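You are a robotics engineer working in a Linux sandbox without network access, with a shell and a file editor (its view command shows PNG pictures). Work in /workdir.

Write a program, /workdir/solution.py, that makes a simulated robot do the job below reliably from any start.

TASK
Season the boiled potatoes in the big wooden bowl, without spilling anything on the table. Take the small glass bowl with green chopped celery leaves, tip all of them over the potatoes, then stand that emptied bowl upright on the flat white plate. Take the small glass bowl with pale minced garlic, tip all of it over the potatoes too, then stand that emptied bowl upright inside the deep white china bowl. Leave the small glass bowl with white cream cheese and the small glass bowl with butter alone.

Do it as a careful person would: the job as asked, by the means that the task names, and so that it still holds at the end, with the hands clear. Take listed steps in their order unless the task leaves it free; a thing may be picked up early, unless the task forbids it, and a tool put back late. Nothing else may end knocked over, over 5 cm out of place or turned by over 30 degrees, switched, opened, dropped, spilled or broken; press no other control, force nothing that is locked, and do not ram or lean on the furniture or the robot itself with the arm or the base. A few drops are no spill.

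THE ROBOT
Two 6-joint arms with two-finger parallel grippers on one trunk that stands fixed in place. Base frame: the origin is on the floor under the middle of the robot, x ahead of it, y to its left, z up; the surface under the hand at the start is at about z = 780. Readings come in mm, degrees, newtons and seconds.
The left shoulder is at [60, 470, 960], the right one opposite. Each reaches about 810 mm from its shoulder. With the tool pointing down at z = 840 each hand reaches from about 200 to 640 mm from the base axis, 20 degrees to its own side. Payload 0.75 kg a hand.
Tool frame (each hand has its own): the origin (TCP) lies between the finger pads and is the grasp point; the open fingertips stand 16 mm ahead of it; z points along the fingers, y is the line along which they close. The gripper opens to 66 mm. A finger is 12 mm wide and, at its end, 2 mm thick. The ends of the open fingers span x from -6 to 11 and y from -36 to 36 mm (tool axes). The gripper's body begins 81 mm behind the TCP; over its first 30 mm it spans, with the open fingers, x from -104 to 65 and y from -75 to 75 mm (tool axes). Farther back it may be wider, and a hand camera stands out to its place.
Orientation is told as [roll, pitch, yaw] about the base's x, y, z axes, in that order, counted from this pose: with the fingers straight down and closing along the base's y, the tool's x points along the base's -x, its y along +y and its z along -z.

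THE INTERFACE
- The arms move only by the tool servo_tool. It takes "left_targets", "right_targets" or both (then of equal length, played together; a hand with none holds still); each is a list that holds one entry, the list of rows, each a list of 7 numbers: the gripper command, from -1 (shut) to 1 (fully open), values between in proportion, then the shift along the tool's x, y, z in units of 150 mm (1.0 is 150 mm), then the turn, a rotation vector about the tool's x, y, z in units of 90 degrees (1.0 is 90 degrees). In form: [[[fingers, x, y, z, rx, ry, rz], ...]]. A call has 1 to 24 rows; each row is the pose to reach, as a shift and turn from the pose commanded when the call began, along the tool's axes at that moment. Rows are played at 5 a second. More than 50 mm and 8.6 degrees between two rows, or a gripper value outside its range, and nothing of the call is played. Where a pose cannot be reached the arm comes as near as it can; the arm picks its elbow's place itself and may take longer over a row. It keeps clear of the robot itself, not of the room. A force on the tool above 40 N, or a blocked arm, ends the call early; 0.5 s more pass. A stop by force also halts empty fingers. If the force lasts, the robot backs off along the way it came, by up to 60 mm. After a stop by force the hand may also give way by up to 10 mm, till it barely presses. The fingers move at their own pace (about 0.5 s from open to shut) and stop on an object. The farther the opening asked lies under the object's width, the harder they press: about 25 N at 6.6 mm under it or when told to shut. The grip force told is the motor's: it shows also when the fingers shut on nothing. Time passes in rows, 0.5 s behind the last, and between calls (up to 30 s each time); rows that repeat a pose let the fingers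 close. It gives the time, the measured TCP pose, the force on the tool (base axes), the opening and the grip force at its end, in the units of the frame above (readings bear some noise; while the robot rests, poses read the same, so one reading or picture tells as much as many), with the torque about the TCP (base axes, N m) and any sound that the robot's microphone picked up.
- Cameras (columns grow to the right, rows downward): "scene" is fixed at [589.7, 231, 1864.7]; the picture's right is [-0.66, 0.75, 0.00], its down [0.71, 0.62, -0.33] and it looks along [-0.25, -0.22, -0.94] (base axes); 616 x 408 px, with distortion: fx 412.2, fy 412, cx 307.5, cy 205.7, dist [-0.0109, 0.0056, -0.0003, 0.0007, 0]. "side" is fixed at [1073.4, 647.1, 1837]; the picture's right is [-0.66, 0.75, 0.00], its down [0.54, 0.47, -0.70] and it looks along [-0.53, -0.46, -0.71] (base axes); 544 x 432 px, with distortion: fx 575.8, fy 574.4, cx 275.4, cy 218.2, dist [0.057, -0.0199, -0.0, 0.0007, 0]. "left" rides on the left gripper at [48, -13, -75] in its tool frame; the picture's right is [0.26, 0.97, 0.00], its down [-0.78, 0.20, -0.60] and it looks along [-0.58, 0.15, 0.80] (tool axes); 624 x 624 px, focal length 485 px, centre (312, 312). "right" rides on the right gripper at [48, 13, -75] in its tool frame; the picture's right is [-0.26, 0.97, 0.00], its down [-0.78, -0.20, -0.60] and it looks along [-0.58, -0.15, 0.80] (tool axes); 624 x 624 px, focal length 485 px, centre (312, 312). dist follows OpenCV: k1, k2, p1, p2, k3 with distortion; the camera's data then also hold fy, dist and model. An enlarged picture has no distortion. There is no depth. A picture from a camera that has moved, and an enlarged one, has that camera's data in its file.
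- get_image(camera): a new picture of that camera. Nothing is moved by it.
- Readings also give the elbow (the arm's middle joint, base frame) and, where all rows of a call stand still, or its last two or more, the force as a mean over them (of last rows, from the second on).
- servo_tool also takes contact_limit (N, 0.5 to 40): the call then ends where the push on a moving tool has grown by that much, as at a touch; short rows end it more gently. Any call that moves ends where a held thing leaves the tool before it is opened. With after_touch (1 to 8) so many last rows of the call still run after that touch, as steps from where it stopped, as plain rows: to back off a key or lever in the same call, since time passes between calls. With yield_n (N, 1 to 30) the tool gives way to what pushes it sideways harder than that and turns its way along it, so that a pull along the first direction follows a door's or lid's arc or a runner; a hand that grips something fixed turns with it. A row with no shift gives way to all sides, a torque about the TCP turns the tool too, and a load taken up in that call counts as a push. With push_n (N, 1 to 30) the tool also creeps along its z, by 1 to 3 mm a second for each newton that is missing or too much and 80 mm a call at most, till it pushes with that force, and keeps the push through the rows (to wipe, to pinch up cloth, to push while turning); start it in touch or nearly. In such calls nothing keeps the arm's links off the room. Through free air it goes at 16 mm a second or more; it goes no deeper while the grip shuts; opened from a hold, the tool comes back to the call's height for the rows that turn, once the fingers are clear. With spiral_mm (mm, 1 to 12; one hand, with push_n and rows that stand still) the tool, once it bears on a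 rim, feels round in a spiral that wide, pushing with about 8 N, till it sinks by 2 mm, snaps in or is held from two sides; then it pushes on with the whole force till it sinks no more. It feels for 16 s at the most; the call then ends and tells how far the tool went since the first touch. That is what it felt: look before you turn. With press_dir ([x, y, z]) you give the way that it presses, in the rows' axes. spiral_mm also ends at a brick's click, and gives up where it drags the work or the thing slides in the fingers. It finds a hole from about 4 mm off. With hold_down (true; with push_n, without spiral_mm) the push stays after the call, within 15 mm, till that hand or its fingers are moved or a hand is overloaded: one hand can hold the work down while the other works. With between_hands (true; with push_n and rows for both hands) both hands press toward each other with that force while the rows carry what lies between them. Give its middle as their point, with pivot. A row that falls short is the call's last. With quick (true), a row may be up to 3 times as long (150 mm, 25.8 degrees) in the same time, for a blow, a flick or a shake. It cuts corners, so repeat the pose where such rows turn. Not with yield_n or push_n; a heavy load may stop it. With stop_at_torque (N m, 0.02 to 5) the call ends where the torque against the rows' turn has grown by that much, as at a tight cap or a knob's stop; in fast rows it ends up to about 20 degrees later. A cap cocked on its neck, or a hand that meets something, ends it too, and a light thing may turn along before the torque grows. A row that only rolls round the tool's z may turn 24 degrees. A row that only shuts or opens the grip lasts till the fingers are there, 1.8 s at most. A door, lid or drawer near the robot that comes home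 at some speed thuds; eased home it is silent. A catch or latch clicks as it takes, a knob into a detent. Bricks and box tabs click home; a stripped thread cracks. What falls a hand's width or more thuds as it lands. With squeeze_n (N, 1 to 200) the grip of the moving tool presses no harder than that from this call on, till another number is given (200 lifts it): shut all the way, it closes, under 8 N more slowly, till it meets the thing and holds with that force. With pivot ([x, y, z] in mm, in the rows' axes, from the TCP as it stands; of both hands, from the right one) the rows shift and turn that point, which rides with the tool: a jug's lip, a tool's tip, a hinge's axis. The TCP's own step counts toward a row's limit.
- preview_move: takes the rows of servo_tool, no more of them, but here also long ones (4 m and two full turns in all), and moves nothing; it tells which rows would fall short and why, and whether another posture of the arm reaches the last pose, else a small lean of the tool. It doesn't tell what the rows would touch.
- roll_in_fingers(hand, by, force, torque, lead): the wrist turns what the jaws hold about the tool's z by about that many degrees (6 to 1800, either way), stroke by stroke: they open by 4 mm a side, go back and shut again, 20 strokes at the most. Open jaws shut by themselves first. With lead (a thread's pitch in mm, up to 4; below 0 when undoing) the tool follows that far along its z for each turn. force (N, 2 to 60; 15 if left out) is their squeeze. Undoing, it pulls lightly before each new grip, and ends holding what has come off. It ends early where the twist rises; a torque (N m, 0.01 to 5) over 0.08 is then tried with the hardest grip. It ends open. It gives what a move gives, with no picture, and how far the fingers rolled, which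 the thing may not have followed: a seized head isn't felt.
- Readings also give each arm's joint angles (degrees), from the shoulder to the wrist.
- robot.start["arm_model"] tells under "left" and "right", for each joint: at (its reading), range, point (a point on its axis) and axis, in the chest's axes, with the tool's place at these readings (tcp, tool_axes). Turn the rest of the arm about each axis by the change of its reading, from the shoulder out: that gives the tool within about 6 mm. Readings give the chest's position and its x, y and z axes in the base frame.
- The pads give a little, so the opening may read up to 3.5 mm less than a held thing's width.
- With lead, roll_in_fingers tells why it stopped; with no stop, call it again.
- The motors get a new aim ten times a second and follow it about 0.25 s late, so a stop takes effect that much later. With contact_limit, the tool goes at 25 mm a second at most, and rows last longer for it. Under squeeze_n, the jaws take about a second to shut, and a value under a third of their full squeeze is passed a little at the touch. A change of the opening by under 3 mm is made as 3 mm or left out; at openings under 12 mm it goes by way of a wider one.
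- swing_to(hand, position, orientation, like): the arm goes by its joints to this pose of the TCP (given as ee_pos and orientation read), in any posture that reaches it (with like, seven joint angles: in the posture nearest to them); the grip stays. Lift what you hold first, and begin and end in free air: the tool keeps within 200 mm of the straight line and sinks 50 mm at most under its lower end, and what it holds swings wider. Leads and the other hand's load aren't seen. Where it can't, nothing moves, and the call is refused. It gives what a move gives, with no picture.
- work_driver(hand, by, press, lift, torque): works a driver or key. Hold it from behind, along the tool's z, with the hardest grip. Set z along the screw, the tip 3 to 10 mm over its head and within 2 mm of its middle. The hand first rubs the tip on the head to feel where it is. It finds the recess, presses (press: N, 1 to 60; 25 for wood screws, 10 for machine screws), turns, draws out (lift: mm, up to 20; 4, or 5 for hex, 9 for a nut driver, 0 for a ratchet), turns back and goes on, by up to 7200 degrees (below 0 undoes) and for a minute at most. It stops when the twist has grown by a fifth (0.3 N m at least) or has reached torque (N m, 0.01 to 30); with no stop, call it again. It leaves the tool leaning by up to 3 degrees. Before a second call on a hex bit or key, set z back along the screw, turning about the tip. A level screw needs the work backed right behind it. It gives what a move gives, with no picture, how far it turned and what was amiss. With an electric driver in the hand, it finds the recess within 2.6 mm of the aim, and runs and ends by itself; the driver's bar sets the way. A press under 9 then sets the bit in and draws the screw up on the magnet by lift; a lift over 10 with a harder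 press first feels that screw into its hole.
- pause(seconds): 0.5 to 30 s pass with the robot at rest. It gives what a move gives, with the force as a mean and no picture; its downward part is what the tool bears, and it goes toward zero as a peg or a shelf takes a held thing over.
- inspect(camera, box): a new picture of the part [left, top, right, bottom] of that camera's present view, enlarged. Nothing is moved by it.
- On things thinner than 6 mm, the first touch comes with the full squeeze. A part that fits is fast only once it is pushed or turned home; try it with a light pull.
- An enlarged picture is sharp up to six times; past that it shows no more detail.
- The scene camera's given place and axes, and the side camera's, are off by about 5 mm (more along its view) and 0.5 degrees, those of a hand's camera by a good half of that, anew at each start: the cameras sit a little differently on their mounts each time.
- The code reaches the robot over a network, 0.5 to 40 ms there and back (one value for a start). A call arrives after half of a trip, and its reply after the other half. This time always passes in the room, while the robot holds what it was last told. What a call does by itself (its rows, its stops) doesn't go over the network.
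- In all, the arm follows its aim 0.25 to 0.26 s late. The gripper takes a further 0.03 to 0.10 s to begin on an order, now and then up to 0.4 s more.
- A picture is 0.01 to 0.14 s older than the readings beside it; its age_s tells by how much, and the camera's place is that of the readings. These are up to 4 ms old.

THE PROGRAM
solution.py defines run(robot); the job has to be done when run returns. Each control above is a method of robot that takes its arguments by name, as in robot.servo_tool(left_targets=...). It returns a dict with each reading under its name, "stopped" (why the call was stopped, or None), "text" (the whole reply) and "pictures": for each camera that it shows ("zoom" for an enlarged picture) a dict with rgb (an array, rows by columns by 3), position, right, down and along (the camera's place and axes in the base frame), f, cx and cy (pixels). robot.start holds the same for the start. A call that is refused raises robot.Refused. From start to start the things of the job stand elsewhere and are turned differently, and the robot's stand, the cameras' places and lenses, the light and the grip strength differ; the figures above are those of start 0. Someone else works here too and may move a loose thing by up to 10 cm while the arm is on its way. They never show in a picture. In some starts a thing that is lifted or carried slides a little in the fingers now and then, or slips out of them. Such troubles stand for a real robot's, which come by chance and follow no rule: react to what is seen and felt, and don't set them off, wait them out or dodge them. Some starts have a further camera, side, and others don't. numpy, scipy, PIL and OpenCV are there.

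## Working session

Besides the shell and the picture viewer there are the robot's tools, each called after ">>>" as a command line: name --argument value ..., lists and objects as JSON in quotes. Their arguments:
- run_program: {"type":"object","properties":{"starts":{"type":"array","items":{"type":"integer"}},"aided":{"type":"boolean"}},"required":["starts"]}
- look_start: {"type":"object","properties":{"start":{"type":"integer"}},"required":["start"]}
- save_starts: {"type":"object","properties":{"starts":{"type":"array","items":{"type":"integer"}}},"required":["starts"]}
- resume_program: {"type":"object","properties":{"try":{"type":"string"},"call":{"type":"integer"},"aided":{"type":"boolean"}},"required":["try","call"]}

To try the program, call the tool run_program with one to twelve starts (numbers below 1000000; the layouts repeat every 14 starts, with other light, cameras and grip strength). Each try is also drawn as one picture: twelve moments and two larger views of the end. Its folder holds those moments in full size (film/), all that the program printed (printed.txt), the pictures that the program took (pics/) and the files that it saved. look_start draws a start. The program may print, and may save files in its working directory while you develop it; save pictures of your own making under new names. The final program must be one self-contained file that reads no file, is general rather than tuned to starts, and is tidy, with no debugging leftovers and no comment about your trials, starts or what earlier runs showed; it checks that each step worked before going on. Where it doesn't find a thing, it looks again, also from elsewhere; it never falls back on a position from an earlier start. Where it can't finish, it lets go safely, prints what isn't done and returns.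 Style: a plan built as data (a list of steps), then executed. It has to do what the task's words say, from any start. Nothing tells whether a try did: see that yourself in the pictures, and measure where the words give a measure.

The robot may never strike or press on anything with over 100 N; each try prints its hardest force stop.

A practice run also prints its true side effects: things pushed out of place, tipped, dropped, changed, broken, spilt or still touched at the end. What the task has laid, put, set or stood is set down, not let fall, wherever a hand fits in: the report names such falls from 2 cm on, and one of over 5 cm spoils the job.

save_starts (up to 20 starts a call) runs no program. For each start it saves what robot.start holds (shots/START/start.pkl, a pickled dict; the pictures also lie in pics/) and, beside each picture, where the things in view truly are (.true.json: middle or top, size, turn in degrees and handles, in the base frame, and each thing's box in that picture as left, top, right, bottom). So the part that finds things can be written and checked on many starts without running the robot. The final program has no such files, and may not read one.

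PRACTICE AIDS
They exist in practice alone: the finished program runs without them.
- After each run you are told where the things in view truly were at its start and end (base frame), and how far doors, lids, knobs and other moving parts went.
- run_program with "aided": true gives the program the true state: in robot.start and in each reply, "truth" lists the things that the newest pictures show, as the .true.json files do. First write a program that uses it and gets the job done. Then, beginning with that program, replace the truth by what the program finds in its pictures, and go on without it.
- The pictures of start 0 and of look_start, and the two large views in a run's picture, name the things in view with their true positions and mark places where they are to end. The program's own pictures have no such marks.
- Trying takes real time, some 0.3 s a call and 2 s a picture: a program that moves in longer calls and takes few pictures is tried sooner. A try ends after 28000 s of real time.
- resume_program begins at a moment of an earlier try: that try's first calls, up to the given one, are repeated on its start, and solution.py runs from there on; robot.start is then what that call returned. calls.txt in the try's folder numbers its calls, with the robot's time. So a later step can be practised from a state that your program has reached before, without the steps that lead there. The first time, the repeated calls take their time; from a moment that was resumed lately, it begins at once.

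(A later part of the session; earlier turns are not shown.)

```bash
cd /workdir; cat dev/p1.py
```

```text
"""Season the potatoes from two small glass bowls, and stand each emptied bowl where it belongs.

A glass bowl is wider than the jaws, so it is pinched by its wall and emptied by rolling the wrist.
The fixed cameras tell roughly where things are; the hand's camera guides the last centimetres.
Lengths are in mm, angles in degrees, places in the base frame.
"""
from dataclasses import dataclass

import cv2
import numpy as np
from scipy.optimize import least_squares
from scipy.signal import fftconvolve
from scipy.spatial.transform import Rotation


# ---------------------------------------------------------------- the things and the plan

TABLE = 780.0


@dataclass(frozen=True)
class Vessel:
    """A round vessel, known by the size of its rim and by what shows inside it.
    Its flat floor lies that high over the table, and leaves that much room round a glass bowl's foot."""
    name: str
    radius: float
    height: float
    inside: str
    floor: float = 0.0
    room: float = 0.0

    @property
    def rim_z(self):
        return TABLE + self.height


CELERY = Vessel("celery bowl", 43.5, 41.0, "green")
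GARLIC = Vessel("garlic bowl", 43.5, 41.0, "pale grains")
WOOD = Vessel("wooden bowl", 147.0, 84.0, "brown")
PLATE = Vessel("white plate", 99.0, 19.0, "white", floor=6.0, room=35.0)
CHINA = Vessel("china bowl", 74.0, 67.0, "white", floor=8.0, room=7.0)
JUG = Vessel("milk jug", 42.0, 41.0, "milk")
GLASS_RADIUS, GLASS_HEIGHT = CELERY.radius, CELERY.height
GLASS_FOOT = 25.0       # radius of a glass bowl's foot
GLASS_FLARE = 15.0      # lean of its wall
FILL_Z = TABLE + 20.0   # level of what it holds


@dataclass(frozen=True)
class Step:
    action: str
    glass: Vessel
    target: Vessel
    words: str


PLAN = [
    Step("take", CELERY, PLATE, "take the celery bowl"),
    Step("tip", CELERY, WOOD, "tip the celery over the potatoes"),
    Step("stand", CELERY, PLATE, "stand the celery bowl on the plate"),
    Step("take", GARLIC, CHINA, "take the garlic bowl"),
    Step("tip", GARLIC, WOOD, "tip the garlic over the potatoes"),
    Step("stand", GARLIC, CHINA, "stand the garlic bowl in the china bowl"),
    Step("check", CELERY, PLATE, "see that the celery bowl is still on the plate"),
    Step("check", GARLIC, CHINA, "see that the garlic bowl is still in the china bowl"),
]


class Setback(Exception):
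    """A step did not work out, and may be tried again."""


# ---------------------------------------------------------------- geometry

UP = np.array([0.0, 0.0, 1.0])
FLAT = np.array([1.0, 1.0, 0.0])
TOOL_DOWN = np.diag([-1.0, 1.0, -1.0])


def unit(v):
    return np.asarray(v, float) / np.linalg.norm(v)


def turn(vector):
    return Rotation.from_rotvec(np.asarray(vector, float), degrees=True).as_matrix()


def turn_vector(matrix):
    return Rotation.from_matrix(matrix).as_rotvec(degrees=True)


def heading(angle):
    return np.array([np.cos(np.radians(angle)), np.sin(np.radians(angle)), 0.0])


def bearing(v):
    return np.degrees(np.arctan2(v[1], v[0]))


def angle_between(a, b):
    return np.degrees(np.arccos(np.clip(unit(a) @ unit(b), -1, 1)))


def apart(a, b):
    """Distance of two places as seen from above."""
    return np.linalg.norm((np.asarray(a) - b)[..., :2], axis=-1)


def at_height(place, z):
    return np.array([place[0], place[1], z])


def spokes(normal, count):
    first = unit(np.cross([0.0, 1.0, 0.0] if abs(normal[1]) < 0.9 else [1.0, 0.0, 0.0], normal))
    angles = np.linspace(0, 2 * np.pi, count, endpoint=False)
    return np.outer(np.cos(angles), first) + np.outer(np.sin(angles), np.cross(normal, first))


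def subdivide(start, poses, stride, twist):
    """Poses (place, axes) that lead from start through the given ones in small steps."""
    steps = []
    for (p0, r0), (p1, r1) in zip([start] + poses, poses):
        w = turn_vector(r0.T @ r1)
        n = max(1, int(np.ceil(max(np.linalg.norm(p1 - p0) / stride, np.linalg.norm(w) / twist))))
        steps += [(p0 + (p1 - p0) * k / n, r0 @ turn(w * k / n)) for k in range(1, n + 1)]
    return steps


# ---------------------------------------------------------------- reading pictures

class View:
    """A picture and the camera that took it; shift corrects the camera's place, in its own axes."""

    def __init__(self, picture, shift=(0.0, 0.0, 0.0), white=None):
        self.rgb = np.asarray(picture["rgb"], np.float32)
        self.axes = np.array([picture["right"], picture["down"], picture["along"]], float)
        self.place = np.asarray(picture["position"], float) + np.asarray(shift) @ self.axes
        self.focal = np.array([picture["f"], picture.get("fy", picture["f"])], float)
        self.centre = np.array([picture["cx"], picture["cy"]], float)
        self.dist = np.asarray(picture.get("dist", np.zeros(5)), float)
        self.size = np.array(self.rgb.shape[1::-1])
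        self.white = self.colour_cast() if white is None else white
        self.masked = np.zeros(self.rgb.shape[:2], np.uint8)

    def colour_cast(self):
        pixels = self.rgb.reshape(-1, 3)[::3] + 1
        top = pixels.max(1)
        greys = pixels[(pixels.min(1) > 0.72 * top) & (top > 50) & (top < 250)]
        if len(greys) < 100:
            return np.ones(3, np.float32)
        greys = greys[greys.mean(1) >= np.median(greys.mean(1))]
        return np.median(greys / greys.mean(1, keepdims=True), 0)

    def project(self, points):
        seen = (np.asarray(points, float) - self.place) @ self.axes.T
        depth = np.maximum(seen[..., 2], 1e-3)
        x, y = np.clip(seen[..., 0] / depth, -3, 3), np.clip(seen[..., 1] / depth, -3, 3)
        k1, k2, p1, p2, k3 = self.dist
        r2 = np.minimum(x * x + y * y, 1.5)
        gain = 1 + r2 * (k1 + r2 * (k2 + r2 * k3))
        u = x * gain + 2 * p1 * x * y + p2 * (r2 + 2 * x * x)
        v = y * gain + 2 * p2 * x * y + p1 * (r2 + 2 * y * y)
        return np.stack([u, v], -1) * self.focal + self.centre - 0.5

    def pixel_size(self, place):
        return np.linalg.norm(place - self.place) / self.focal[0]

    def mask(self, outline):
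        cv2.fillPoly(self.masked, [np.rint(outline).astype(np.int32)], 1)

    def mask_fingers(self, place, axes, gap):
        """Hide the part of a hand's picture that nearly shut fingers take up."""
        side = np.array([[14.5, gap / 2 + 26, -30.0], [6.7, gap / 2 + 2, 18.0]])
        uv = self.project(place + np.concatenate([side * [1, -1, 1], side[::-1]]) @ axes.T)
        width, height = self.size
        self.mask([[0, uv[0, 1] - 20], *uv, [width, uv[-1, 1] - 20], [width, height], [0, height]])

    def sample(self, points, blur=0.0):
        """The colours at a grid of places, and which of these places are in view."""
        uv = self.project(points).astype(np.float32)
        image = cv2.GaussianBlur(self.rgb, (0, 0), blur) if blur > 0.3 else self.rgb
        colours = cv2.remap(image, uv[..., 0], uv[..., 1], cv2.INTER_LINEAR, borderMode=cv2.BORDER_REPLICATE)
        free = cv2.remap(self.masked, uv[..., 0], uv[..., 1], cv2.INTER_NEAREST) == 0
        return colours, free & ((uv >= 1) & (uv <= self.size - 2)).all(-1)

    def plan(self, centre, half, step):
        """A level square about centre, as seen from straight above: places, colours, in view."""
        ticks = np.arange(-half, half + step / 2, step)
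        grid = centre + np.stack(np.meshgrid(ticks, ticks, 0.0), -1)[:, :, 0]
        return (grid, *self.sample(grid, 0.4 * step / self.pixel_size(centre)))


def colour_mask(kind, image, white):
    """Where a plan shows that kind of stuff; pale grains show at a step of 1 mm."""
    image = (image + 4) / white
    level = np.log(image.mean(-1))
    tint = np.log(cv2.GaussianBlur(image, (0, 0), 1.5))
    yellow, red = (tint[..., 0] + tint[..., 1]) / 2 - tint[..., 2], tint[..., 0] - tint[..., 1]
    grain = cv2.GaussianBlur(np.abs(level - cv2.GaussianBlur(level, (0, 0), 1.6)), (0, 0), 1.5)
    return {
        "green": (yellow > 0.35) & (red < 0.03),
        "pale grains": (yellow > 0.06) & (yellow < 0.28) & (np.abs(red) < 0.08) & (grain > 0.03) & (level > np.log(70)),
        "brown": (yellow > 0.35) & (red > 0.25),
        "white": (np.abs(yellow) < 0.2) & (np.abs(red) < 0.12) & (level > np.log(55)),
        "milk": (np.abs(yellow) < 0.12) & (grain < 0.015) & (level > np.log(130)),
        "purple": (yellow < -0.12) & (red > 0.06) & (level > np.log(45)),
    }[kind]


def share_within(mask, outer, inner=0.0):
    """For each pixel, the share of the mask in a ring about it."""
    ticks = np.arange(-int(outer), int(outer) + 1)
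    distance = np.hypot(*np.meshgrid(ticks, ticks))
    kernel = ((distance <= outer) & (distance >= inner)).astype(float)
    return fftconvolve(mask.astype(float), kernel / kernel.sum(), mode="same")


def edge_field(image, valid, floor=0.08):
    """Edges as complex numbers: twice their direction, and a strength that levels off at 1."""
    level = np.sqrt(cv2.GaussianBlur(image, (0, 0), 0.8) + 10)
    slope = (cv2.Sobel(level, cv2.CV_32F, 1, 0) + 1j * cv2.Sobel(level, cv2.CV_32F, 0, 1)) / 8
    field = (slope ** 2).mean(-1) / ((np.abs(slope) ** 2).mean(-1) + floor ** 2)
    return field * cv2.erode(valid.astype(np.uint8), np.ones((5, 5), np.uint8))


def ring_scores(field, radius, width):
    """For each pixel, the share of a circle about it along which edges run."""
    reach = int(radius + 3 * width + 1)
    ticks = np.arange(-reach, reach + 1)
    offset = ticks[None, :] + 1j * ticks[:, None]
    weight = np.exp(-0.5 * ((np.abs(offset) - radius) / width) ** 2)
    kernel = weight * np.exp(-2j * np.angle(offset)) / weight.sum()
    return fftconvolve(field, kernel.astype(np.complex64), mode="same").real


def peak(scores, grid):
    at = np.unravel_index(scores.argmax(), scores.shape)
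    return float(scores[at]), grid[at]


def match_vessel(view, vessel, guess, reach, step=2.0, least=1.0):
    """Score and middle of the best rim of a large vessel within reach of guess.
    A rim is judged by the part that is in view, as long as that is the least share of it."""
    grid, image, valid = view.plan(guess, reach + vessel.radius + 10, step)
    radius = vessel.radius / step
    scores = ring_scores(edge_field(image, valid), radius, 0.9)
    scores /= np.maximum(share_within(valid, radius + 1, radius - 1), least)
    band = (0.95 * radius, 0.7 * radius)
    inside = share_within(colour_mask(vessel.inside, image, view.white) & valid, *band)
    inside /= np.maximum(share_within(valid, *band), least / 2)
    return peak(scores * np.clip(inside / 0.4, 0, 1) * (apart(grid, guess) <= reach), grid)


def match_filling(view, glass, guess, reach, wood):
    """Share and middle of the patch outside the wooden bowl that looks most like that bowl's filling."""
    grid, image, valid = view.plan(at_height(guess, FILL_Z), reach + 25, 1.0)
    share = share_within(colour_mask(glass.inside, image, view.white) & valid, 22)
    return peak(share * (apart(grid, guess) <= reach) * (apart(grid, wood) > WOOD.radius), grid)


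def match_ring(view, guess, reach):
    """Score and middle of the best ring of a glass bowl's size, in a picture from afar."""
    grid, image, valid = view.plan(guess, reach + GLASS_RADIUS + 8, 1.0)
    scores = ring_scores(edge_field(image, valid), GLASS_RADIUS - 1, 1.0)
    return peak(scores * (apart(grid, guess) <= reach), grid)


def match_glass(view, guess, reach, spread):
    """Score and middle of a level glass rim in a close picture; its apparent size gives its distance."""
    step = 0.6
    grid, image, valid = view.plan(guess, reach + GLASS_RADIUS * (1 + spread) + 8, step)
    field = edge_field(image, valid)
    near = np.linalg.norm(grid - guess, axis=-1) <= reach
    radii = np.arange(1 - spread, 1 + spread + 0.06, 0.018) * GLASS_RADIUS
    rings = [ring_scores(field, r / step - 1.2, 1.3) for r in radii]
    best = (0.0, guess)
    for radius, ring, beyond in zip(radii, rings, rings[3:]):
        score, centre = peak((ring - 0.6 * np.maximum(beyond, 0)) * near, grid)
        if score > best[0]:
            best = (score, view.place + (centre - view.place) * GLASS_RADIUS / radius)
    return best


def trace_rim(view, centre, normal, window):
    """Points of the outermost clear edge near a glass rim, on up to 120 spokes."""
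    rays = spokes(normal, 600)
    pixel = view.pixel_size(centre)
    radii = GLASS_RADIUS + np.arange(-window - 2 * pixel, window + 2 * pixel, pixel / 2)
    strip, valid = view.sample(centre + radii[:, None, None] * rays)
    level = cv2.GaussianBlur(np.sqrt(strip + 10), (0, 0), sigmaX=2.0, sigmaY=1.4)
    across, along = (np.sqrt((np.gradient(level, axis=axis) ** 2).mean(-1)) for axis in (0, 1))
    along *= (pixel / 2) / (2 * np.pi * GLASS_RADIUS / len(rays))
    points = []
    for k in range(0, len(rays), 5):
        g = across[:, k]
        edges = [i for i in range(3, len(g) - 3)
                 if g[i - 1] <= g[i] > g[i + 1] and g[i] > max(0.03, 0.35 * g.max(), 2 * along[i, k])]
        if edges and valid[:, k].all():
            points.append(centre + radii[edges[-1]] * rays[k])
    return np.array(points).reshape(-1, 3)


def fit_rim(view, circle, x, usual, slack):
    """Refine the numbers x from which circle makes a glass rim's middle and axis, keeping them about
    within slack of usual; gives the share of the rim that was traced, and the numbers."""
    def misses(x, rays):
        centre, normal = circle(x)
        hits = view.place + rays * (((centre - view.place) @ normal) / (rays @ normal))[:, None]
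        return np.linalg.norm(hits - centre, axis=1) - GLASS_RADIUS

    def residuals(x, rays, scale):
        miss = misses(x, rays) / scale
        return np.concatenate([np.sign(miss) * np.sqrt(np.log1p(miss ** 2)), (x - usual) / slack])

    for window in (3.0, 2.0, 1.2):
        rays = trace_rim(view, *circle(x), window) - view.place
        if len(rays) < 12:
            return 0.0, x
        x = least_squares(residuals, x, args=(rays, 0.2 * window)).x
    return np.sum(np.abs(misses(x, rays)) < 0.42) / 120, x


def fit_glass(view, centre, slack):
    """Refine the rim of a standing glass bowl: the share of it that was traced, its middle and its axis.
    Its height (mm) and tilt (degrees) stay about within slack."""
    def circle(x):
        return centre + x[:3], turn([x[3], x[4], 0.0]) @ UP

    share, x = fit_rim(view, circle, np.zeros(5), np.zeros(5), np.array([30.0, 30.0, slack, slack, slack]))
    return (share, *circle(x))


def rim_scores(view, circles):
    """For each glass rim (middle, axis), the share of it along which the picture's edges run."""
    field = edge_field(view.rgb, view.masked == 0)
    field = cv2.GaussianBlur(field.real, (0, 0), 3.0) + 1j * cv2.GaussianBlur(field.imag, (0, 0), 3.0)
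    uv = view.project([centre + (GLASS_RADIUS - 0.8) * spokes(axis, 72) for centre, axis in circles])
    run = (np.roll(uv, 1, axis=1) - np.roll(uv, -1, axis=1)) @ [1, 1j]
    u, v = np.moveaxis(np.clip(np.rint(uv), 0, view.size - 1).astype(int), -1, 0)
    return ((-field[v, u] * np.exp(-2j * np.angle(run))).real * ((uv >= 0) & (uv < view.size)).all(-1)).mean(1)


# Outline edges near the tip of one open finger, in tool axes; the other finger mirrors them.
FINGER_EDGES = np.array([[[-2.9, 33.0, 16.0], [6.7, 33.0, 16.0]],
                         [[-2.9, 33.0, 16.0], [-14.4, 33.0, -35.0]],
                         [[6.7, 34.6, 16.0], [12.3, 50.7, -15.0]]])


def match_fingers(picture, place, axes):
    """Score and shift of a hand's camera on its mount, from where it shows the open fingers."""
    view = View(picture)
    edges = np.concatenate([FINGER_EDGES, FINGER_EDGES * [1, -1, 1]])
    t = np.linspace(0.06, 0.94, 24)[:, None]
    seen = (place + (edges[:, None, 0] * (1 - t) + edges[:, None, 1] * t) @ axes.T - view.place) @ view.axes.T

    def pixels(shifts):
        d = seen - shifts[..., None, None, :]
        return d[..., :2] / d[..., 2:] * view.focal + view.centre - 0.5

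    runs = np.diff(pixels(np.zeros(3))[:, [0, -1]], axis=1)[:, 0]
    field = edge_field(view.rgb, view.masked == 0, 0.15)
    aligned = [(-field * np.exp(-2j * np.arctan2(run[1], run[0]))).real for run in runs]
    score, shift = 0.0, np.zeros(3)
    for blur, ticks in ((2.5, np.linspace(-11, 11, 31)), (1.0, np.linspace(-1.2, 1.2, 13))):
        shifts = shift + np.stack(np.meshgrid(ticks, ticks, ticks), -1).reshape(-1, 3)
        uv = np.clip(np.rint(pixels(shifts)).astype(int), 0, view.size - 1)
        scores = [cv2.GaussianBlur(m, (0, 0), blur)[uv[:, k, :, 1], uv[:, k, :, 0]].mean(-1) for k, m in enumerate(aligned)]
        score, shift = peak(np.mean(scores, 0), shifts)
    return score, shift
```

```bash
cd /workdir; cat dev/p2.py
```

```text
# ---------------------------------------------------------------- the arms

JAW_SPAN = 66.0
PARKED = np.array([-30.0, 5.0, 75.0, 0.0, 100.0, 60.0])
SAG = 20.0        # how far a rising hand stays under its command
STIFFNESS = 1.2   # N for each mm that a hand is kept from its command


class Linkage:
    """Kinematics of one arm: turntable, shoulder, elbow and a spherical wrist."""

    def __init__(self, model, chest, sense):
        points = np.array(model["point"]) + chest
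        self.sense = sense
        self.shoulder = points[1]
        self.upper = np.linalg.norm(points[3] - points[1])
        self.fore = np.linalg.norm(points[5] - points[3])
        self.hand = np.linalg.norm(np.array(model["tcp"]) + chest - points[5])
        lean = bearing((points[3] - points[1]) @ np.stack([UP, heading(sense * model["at"][0])], 1))
        self.crank = lean - model["at"][1]
        self.limits = np.delete(np.array(model["range"]), 2, 0)

    @staticmethod
    def forearm_axes(azimuth, rise):
        ahead = heading(azimuth) * np.cos(np.radians(rise)) + UP * np.sin(np.radians(rise))
        left = heading(azimuth + 90)
        return np.stack([np.cross(left, ahead), left, ahead], 1)

    def pose(self, q):
        azimuth, lean = self.sense * q[0], np.radians(q[1] + self.crank)
        elbow = self.shoulder + self.upper * (heading(azimuth) * np.sin(lean) + UP * np.cos(lean))
        forearm = self.forearm_axes(azimuth, 90 - q[1] - q[2])
        wrist = Rotation.from_euler("ZYZ", [self.sense * q[3], q[4], self.sense * q[5]], degrees=True)
        axes = forearm @ wrist.as_matrix()
        return elbow + self.fore * forearm[:, 2] + self.hand * axes[:, 2], axes

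    def wrist(self, place, axes):
        """The wrist's place relative to the shoulder."""
        return place - self.hand * axes[:, 2] - self.shoulder

    def joints(self, place, axes):
        """Joint angles with the elbow up and the wrist bent forward; None beyond reach."""
        wrist = self.wrist(place, axes)
        out, span = np.hypot(*wrist[:2]), np.linalg.norm(wrist)
        if not 60 < span < self.upper + self.fore - 2:
            return None
        lean = np.arctan2(out, wrist[2]) - np.arccos((self.upper ** 2 + span ** 2 - self.fore ** 2) / (2 * self.upper * span))
        rise = np.degrees(np.arctan2(wrist[2] - self.upper * np.cos(lean), out - self.upper * np.sin(lean)))
        m = self.forearm_axes(bearing(wrist), rise).T @ axes
        shoulder = np.degrees(lean) - self.crank
        return np.array([self.sense * bearing(wrist), shoulder, 90 - shoulder - rise, self.sense * bearing(m[:, 2]),
                         angle_between(m[:, 2], UP), self.sense * bearing([-m[2, 0], m[2, 1]])])

    def margin(self, poses):
        """Degrees that a run of close poses keeps from limits and singular postures; below 0 it fails."""
        q = [self.joints(*pose) for pose in poses]
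        if any(row is None for row in q):
            return -1.0
        q = np.array(q)
        if np.abs(np.diff(q, axis=0)).max(initial=0) > 45:
            return -1.0
        return min((q - self.limits[:, 0]).min() - 6, (self.limits[:, 1] - q).min() - 6, q[:, 4].min() - 12, q[:, 2].min() - 12)


class Arm:
    """One arm with its hand and camera. It keeps both the pose it read last and the pose it was told."""

    def __init__(self, robot, side):
        self.robot, self.side = robot, side
        self.sense = 1 if side == "right" else -1
        self.linkage = Linkage(robot.start["arm_model"][side], np.array(robot.start["chest position"]), self.sense)
        self.trim = np.eye(3)  # turn from the hand's axes as they are read to its true ones
        self.read(robot.start)
        self.told = self.pose
        self.gap = JAW_SPAN
        self.mount_score, self.mount_shift = 0.0, np.zeros(3)
        self.rise = 0.0  # how much higher things are for this arm than they truly are

    def read(self, reply):
        self.place = np.array(reply[self.side + "_ee_pos"], float)
        self.axes = Rotation.from_euler("xyz", reply[self.side + "_orientation"], degrees=True).as_matrix() @ TOOL_DOWN @ self.trim
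        self.joints = np.delete(np.array(reply[self.side + "_joint angles"], float), 2)
        self.force = np.array(reply[self.side + "_wrist_force"], float)
        self.opening = reply[self.side + "_opening"]

    @property
    def pose(self):
        return self.place, self.axes

    def play(self, poses):
        """Play the poses, one a row."""
        for first in range(0, len(poses), 24):
            part = poses[first:first + 24]
            place, axes = self.told
            rows = [[2 * self.gap / JAW_SPAN - 1, *(self.trim @ axes.T @ (p - place) / 150).tolist(),
                     *(self.trim @ turn_vector(axes.T @ r) / 90).tolist()] for p, r in part]
            reply = self.robot.servo_tool(**{self.side + "_targets": [rows]})
            self.read(reply)
            self.told = self.pose if reply["stopped"] else part[-1]
            if reply["stopped"]:
                raise Setback(f"the {self.side} arm was stopped: {reply['stopped']}")

    def follow(self, poses, stride=25.0, twist=7.0):
        self.play(subdivide(self.told, poses, stride, twist))

    def shift(self, offset, stride=25.0):
        self.follow([(self.told[0] + offset, self.told[1])], stride)

    def steer(self, place, axes, stride=12.0):
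        """Bring the pose as read to this one, allowing for how far the arm now trails its command."""
        self.follow([(self.told[0] + place - self.place, axes @ self.axes.T @ self.told[1])], stride)

    def swing(self, joints):
        """Go by the joints to a posture, in an arch over the table."""
        shares = np.linspace(0, 1, int(np.abs(joints - self.joints).max() / 2) + 2)[1:]
        arch = np.array([0, -min(10.0, np.abs(joints - self.joints).max() / 6), 0, 0, 0, 0])
        fine = [self.linkage.pose(self.joints + s * (joints - self.joints) + np.sin(np.pi * s) * arch) for s in shares]
        fine = [(place, axes @ self.trim) for place, axes in fine]
        poses = [self.told]
        for pose, following in zip(fine, fine[1:] + [None]):
            if following is None or len(subdivide(poses[-1], [following], 40.0, 8.0)) > 1:
                poses.append(pose)
        self.follow(poses[1:], 40.0, 8.0)

    def swing_to(self, place, axes):
        joints = self.linkage.joints(place, axes @ self.trim.T)
        if joints is None:
            raise Setback(f"the {self.side} arm can't reach there")
        self.swing(joints)

    def park(self):
        """Swing aside, out of the fixed cameras' view of the table."""
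        if np.abs(self.joints - PARKED).max() > 12:
            self.gap = JAW_SPAN
            self.swing(PARKED)

    def rest(self, rows):
        self.play([self.told] * rows)

    def resistance(self):
        """Grows, in mm of spring, as something keeps the hand from sinking."""
        return (self.place[2] - self.told[0][2] + self.force[2] / STIFFNESS) / 2

    def set_jaws(self, gap):
        self.gap = gap
        self.rest(4)

    def calibrate(self, picture):
        """Learn how the camera sits on its mount, if this picture shows the open fingers better than any before."""
        score, shift = match_fingers(picture, *self.pose)
        if score > max(self.mount_score, 0.3):
            self.mount_score, self.mount_shift = score, shift

    def level(self, seen_up):
        """Correct the hand's axes by a thing that stands upright but looks tilted; gives the correcting turn."""
        correction = turn(np.degrees(np.cross(seen_up, UP)))
        change = self.axes.T @ correction @ self.axes
        self.trim, self.axes, self.told = self.trim @ change, self.axes @ change, (self.told[0], self.told[1] @ change)
        return correction

    def look(self):
        picture = dict(self.robot.get_image(camera=self.side)["pictures"][self.side])
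        correction = self.axes @ self.trim @ self.axes.T
        picture["position"] = self.place + correction @ (picture["position"] - self.place)
        picture.update({axis: correction @ picture[axis] for axis in ("right", "down", "along")})
        if self.mount_score < 0.5 and self.opening > JAW_SPAN - 1:
            self.calibrate(picture)
        return View(picture, self.mount_shift)


# ---------------------------------------------------------------- planning the poses

# Corner points of the hand behind the fingers, in tool axes: finger roots, rail, both camera housings, wrist.
HAND_BODY = np.array([[x, y * sense, z] for sense in (1, -1) for x, y, z in (
    (-20, 40, -65), (35, 40, -65), (-22, 75, -81), (25, 75, -81), (-22, 75, -111), (25, 75, -111), (-22, 38, -81),
    (65, 25, -75), (65, 25, -111), (-63, 22, -105), (-104, 22, -93), (-113, 22, -116), (-85, 22, -135),
    (-35, 35, -150), (35, 35, -150), (-35, 35, -200), (35, 35, -200))], float)
STAND_FRONT, STAND_TOP = 175.0, 840.0  # the shelf that bears the arms
GRIP_DEPTH = 6.0                       # of the grasp point under the rim
HOVER, NEAR = 105.0, 45.0              # heights over the grasp from which the hand looks
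LIP = 25.0                             # of a glass bowl's lowest point over the wooden bowl's rim


def clearance(points, obstacles):
    """Least distance of points from the table, the stand and upright cylinders (x, y, radius, top)."""
    room = min(points[:, 2].min() - TABLE,
               np.hypot(np.maximum(points[:, 0] - STAND_FRONT, 0), np.maximum(points[:, 2] - STAND_TOP, 0)).min())
    for x, y, radius, top in obstacles:
        beside, above = apart(points, np.array([x, y, 0.0])) - radius, points[:, 2] - top
        outside = np.hypot(np.maximum(beside, 0), np.maximum(above, 0))
        room = min(room, np.where(outside > 0, outside, np.maximum(beside, above)).min())
    return room


def hand_clearance(poses, obstacles):
    return clearance(np.concatenate([place + HAND_BODY @ axes.T for place, axes in poses]), obstacles)


def carry_height(start, end, obstacles):
    """Height of a glass rim at which the bowl clears what stands along its way."""
    way = np.linspace(start, end, 30)
    tops = [top for x, y, radius, top in obstacles if apart(way, np.array([x, y, 0.0])).min() < radius + GLASS_RADIUS + 25]
    return max(tops + [TABLE + 60]) + GLASS_HEIGHT + 30


class Grip:
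    """A pinch of a glass bowl's wall on the arm's own side, with the hand's camera on top. The fingers slant
    along the rim, lean with the wall's flare and reach down to depth; aside is their offset from the wall."""

    def __init__(self, sense, slant, flare=GLASS_FLARE, depth=GRIP_DEPTH, aside=0.0):
        self.sense, self.slant, self.depth = sense, slant, depth
        self.numbers = np.array([slant, flare, depth, aside], float)
        slant, flare, wall = np.radians([slant, flare, GLASS_FLARE])
        ahead, outward = heading(0), heading(-90 * sense)
        down = -UP * np.cos(flare) - outward * np.sin(flare)
        z = down * np.cos(slant) + ahead * np.sin(slant)
        x = ahead * np.cos(slant) - down * np.sin(slant)
        self.level = np.stack([x, np.cross(z, x), z], 1)  # tool axes for a level bowl, fingers along the base's x
        pinched = outward * (GLASS_RADIUS - 5.5 + aside - depth * np.sin(wall)) - UP * depth * np.cos(wall)
        self.centre, self.axis = -pinched @ self.level, UP @ self.level  # of the rim, in tool axes

    def as_seen(self, view, place, axes):
        """The share of the rim that a hand's picture shows, and the grip that fits it."""
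        def circle(numbers):
            grip = Grip(self.sense, *numbers)
            return grip.rim(place, axes), axes @ grip.axis

        def refine(numbers):
            return fit_rim(view, circle, numbers, numbers * [1, 0, 1, 0] + [0, GLASS_FLARE, 0, 0], np.array([3.0, 2.0, 2.0, 0.5]))

        steps = np.stack(np.meshgrid(np.arange(-24, 25, 3), (-6, -3, 0, 3, 6), np.arange(-12, 8, 1.5), 0), -1).reshape(-1, 4)
        scores = rim_scores(view, [circle(self.numbers + step) for step in steps])
        kept = refine(self.numbers)
        slid = refine(peak(scores - 0.002 * np.linalg.norm(steps, axis=1), self.numbers + steps)[1])
        share, numbers = slid if slid[0] > kept[0] + 0.05 else kept
        return share, Grip(self.sense, *numbers)

    def upright(self, rim, azimuth):
        axes = turn(UP * azimuth) @ self.level
        return rim - axes @ self.centre, axes

    def rim(self, place, axes):
        return place + axes @ self.centre

    def azimuth(self, axes):
        return bearing((axes @ self.level.T)[:, 0])

    @staticmethod
    def way_out(axes):
        """The direction up the bowl's wall, along which open fingers come and go."""
        across = axes[:, 1]
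        return unit(UP - (UP @ across) * across)


def choose_azimuth(arm, grip, rim, obstacles, start=None):
    """Merit and direction of the fingers for the best way to have the bowl upright at rim."""
    toward = bearing(rim - arm.linkage.shoulder)
    best = (-np.inf, None)
    for swerve in range(10, 125, 5):
        azimuth = toward + arm.sense * swerve
        low, high = grip.upright(rim, azimuth), grip.upright(rim + HOVER * UP, azimuth)
        way = subdivide(start, [high], 30.0, 8.0) if start else [high]
        margin = arm.linkage.margin(way + subdivide(high, [low], 30.0, 8.0))
        room = hand_clearance([low], obstacles)
        if margin >= 0 and room >= 4:
            merit = min(room, 30) + min(margin, 15) - 0.15 * abs(swerve - 35)
            best = max(best, (merit, azimuth))
    return best


def pour_poses(arm, grip, aim, azimuth, roll, rise, obstacles):
    """Poses that roll the bowl over with its lip above aim, and how far the stream falls short of aim."""
    poses, shortfall = [], 0.0
    for share in np.linspace(0, 1, 23):
        axes = (turn(heading(azimuth - 90) * rise * share ** 1.3) @ turn(UP * azimuth)
                @ grip.level @ turn(-UP * arm.sense * roll * share))
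        axis = axes @ grip.axis
        slope = np.hypot(*axis[:2])
        hang = max(GLASS_RADIUS * slope, GLASS_HEIGHT * axis[2] + (GLASS_FOOT + 6) * slope)
        rim = aim + UP * (LIP + hang + 12 * max(axis[2], 0)) - FLAT * axis * (15 + GLASS_RADIUS * axis[2])
        place = rim - axes @ grip.centre
        for _ in range(3):
            place = place + UP * max(0.0, 25 - hand_clearance([(place, axes)], obstacles))
        wrist = arm.linkage.wrist(place, axes)
        reach = np.sqrt(max((arm.linkage.upper + arm.linkage.fore - 22) ** 2 - wrist[2] ** 2, 0))
        short = max(0.0, np.hypot(*wrist[:2]) - reach)
        poses.append((place - short * unit(FLAT * wrist), axes))
        shortfall = max(shortfall, short - 1.5 * max(0.0, 65 - angle_between(axis, UP)))
    return poses, shortfall


def choose_pour(arm, grip, aim, obstacles, start):
    """The best run of poses from an upright bowl to one turned over above aim; None if there is none."""
    toward = bearing(aim - arm.linkage.shoulder)
    best = (-np.inf, None)
    for swerve in range(0, 50, 5):
        for roll, rise in ((165, 65), (150, 70), (135, 76)):
            poses, shortfall = pour_poses(arm, grip, aim, toward + arm.sense * swerve, roll, rise, obstacles)
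            margin = arm.linkage.margin(subdivide(start, poses[:1], 30.0, 8.0) + poses)
            tilt = angle_between(poses[-1][1] @ grip.axis, UP)
            merit = min(margin, 12) - 0.4 * shortfall + min(tilt, 138)
            if margin >= 0 and shortfall < 70 and tilt > 120 and merit > best[0]:
                best = (merit, poses)
    return best[1]
```

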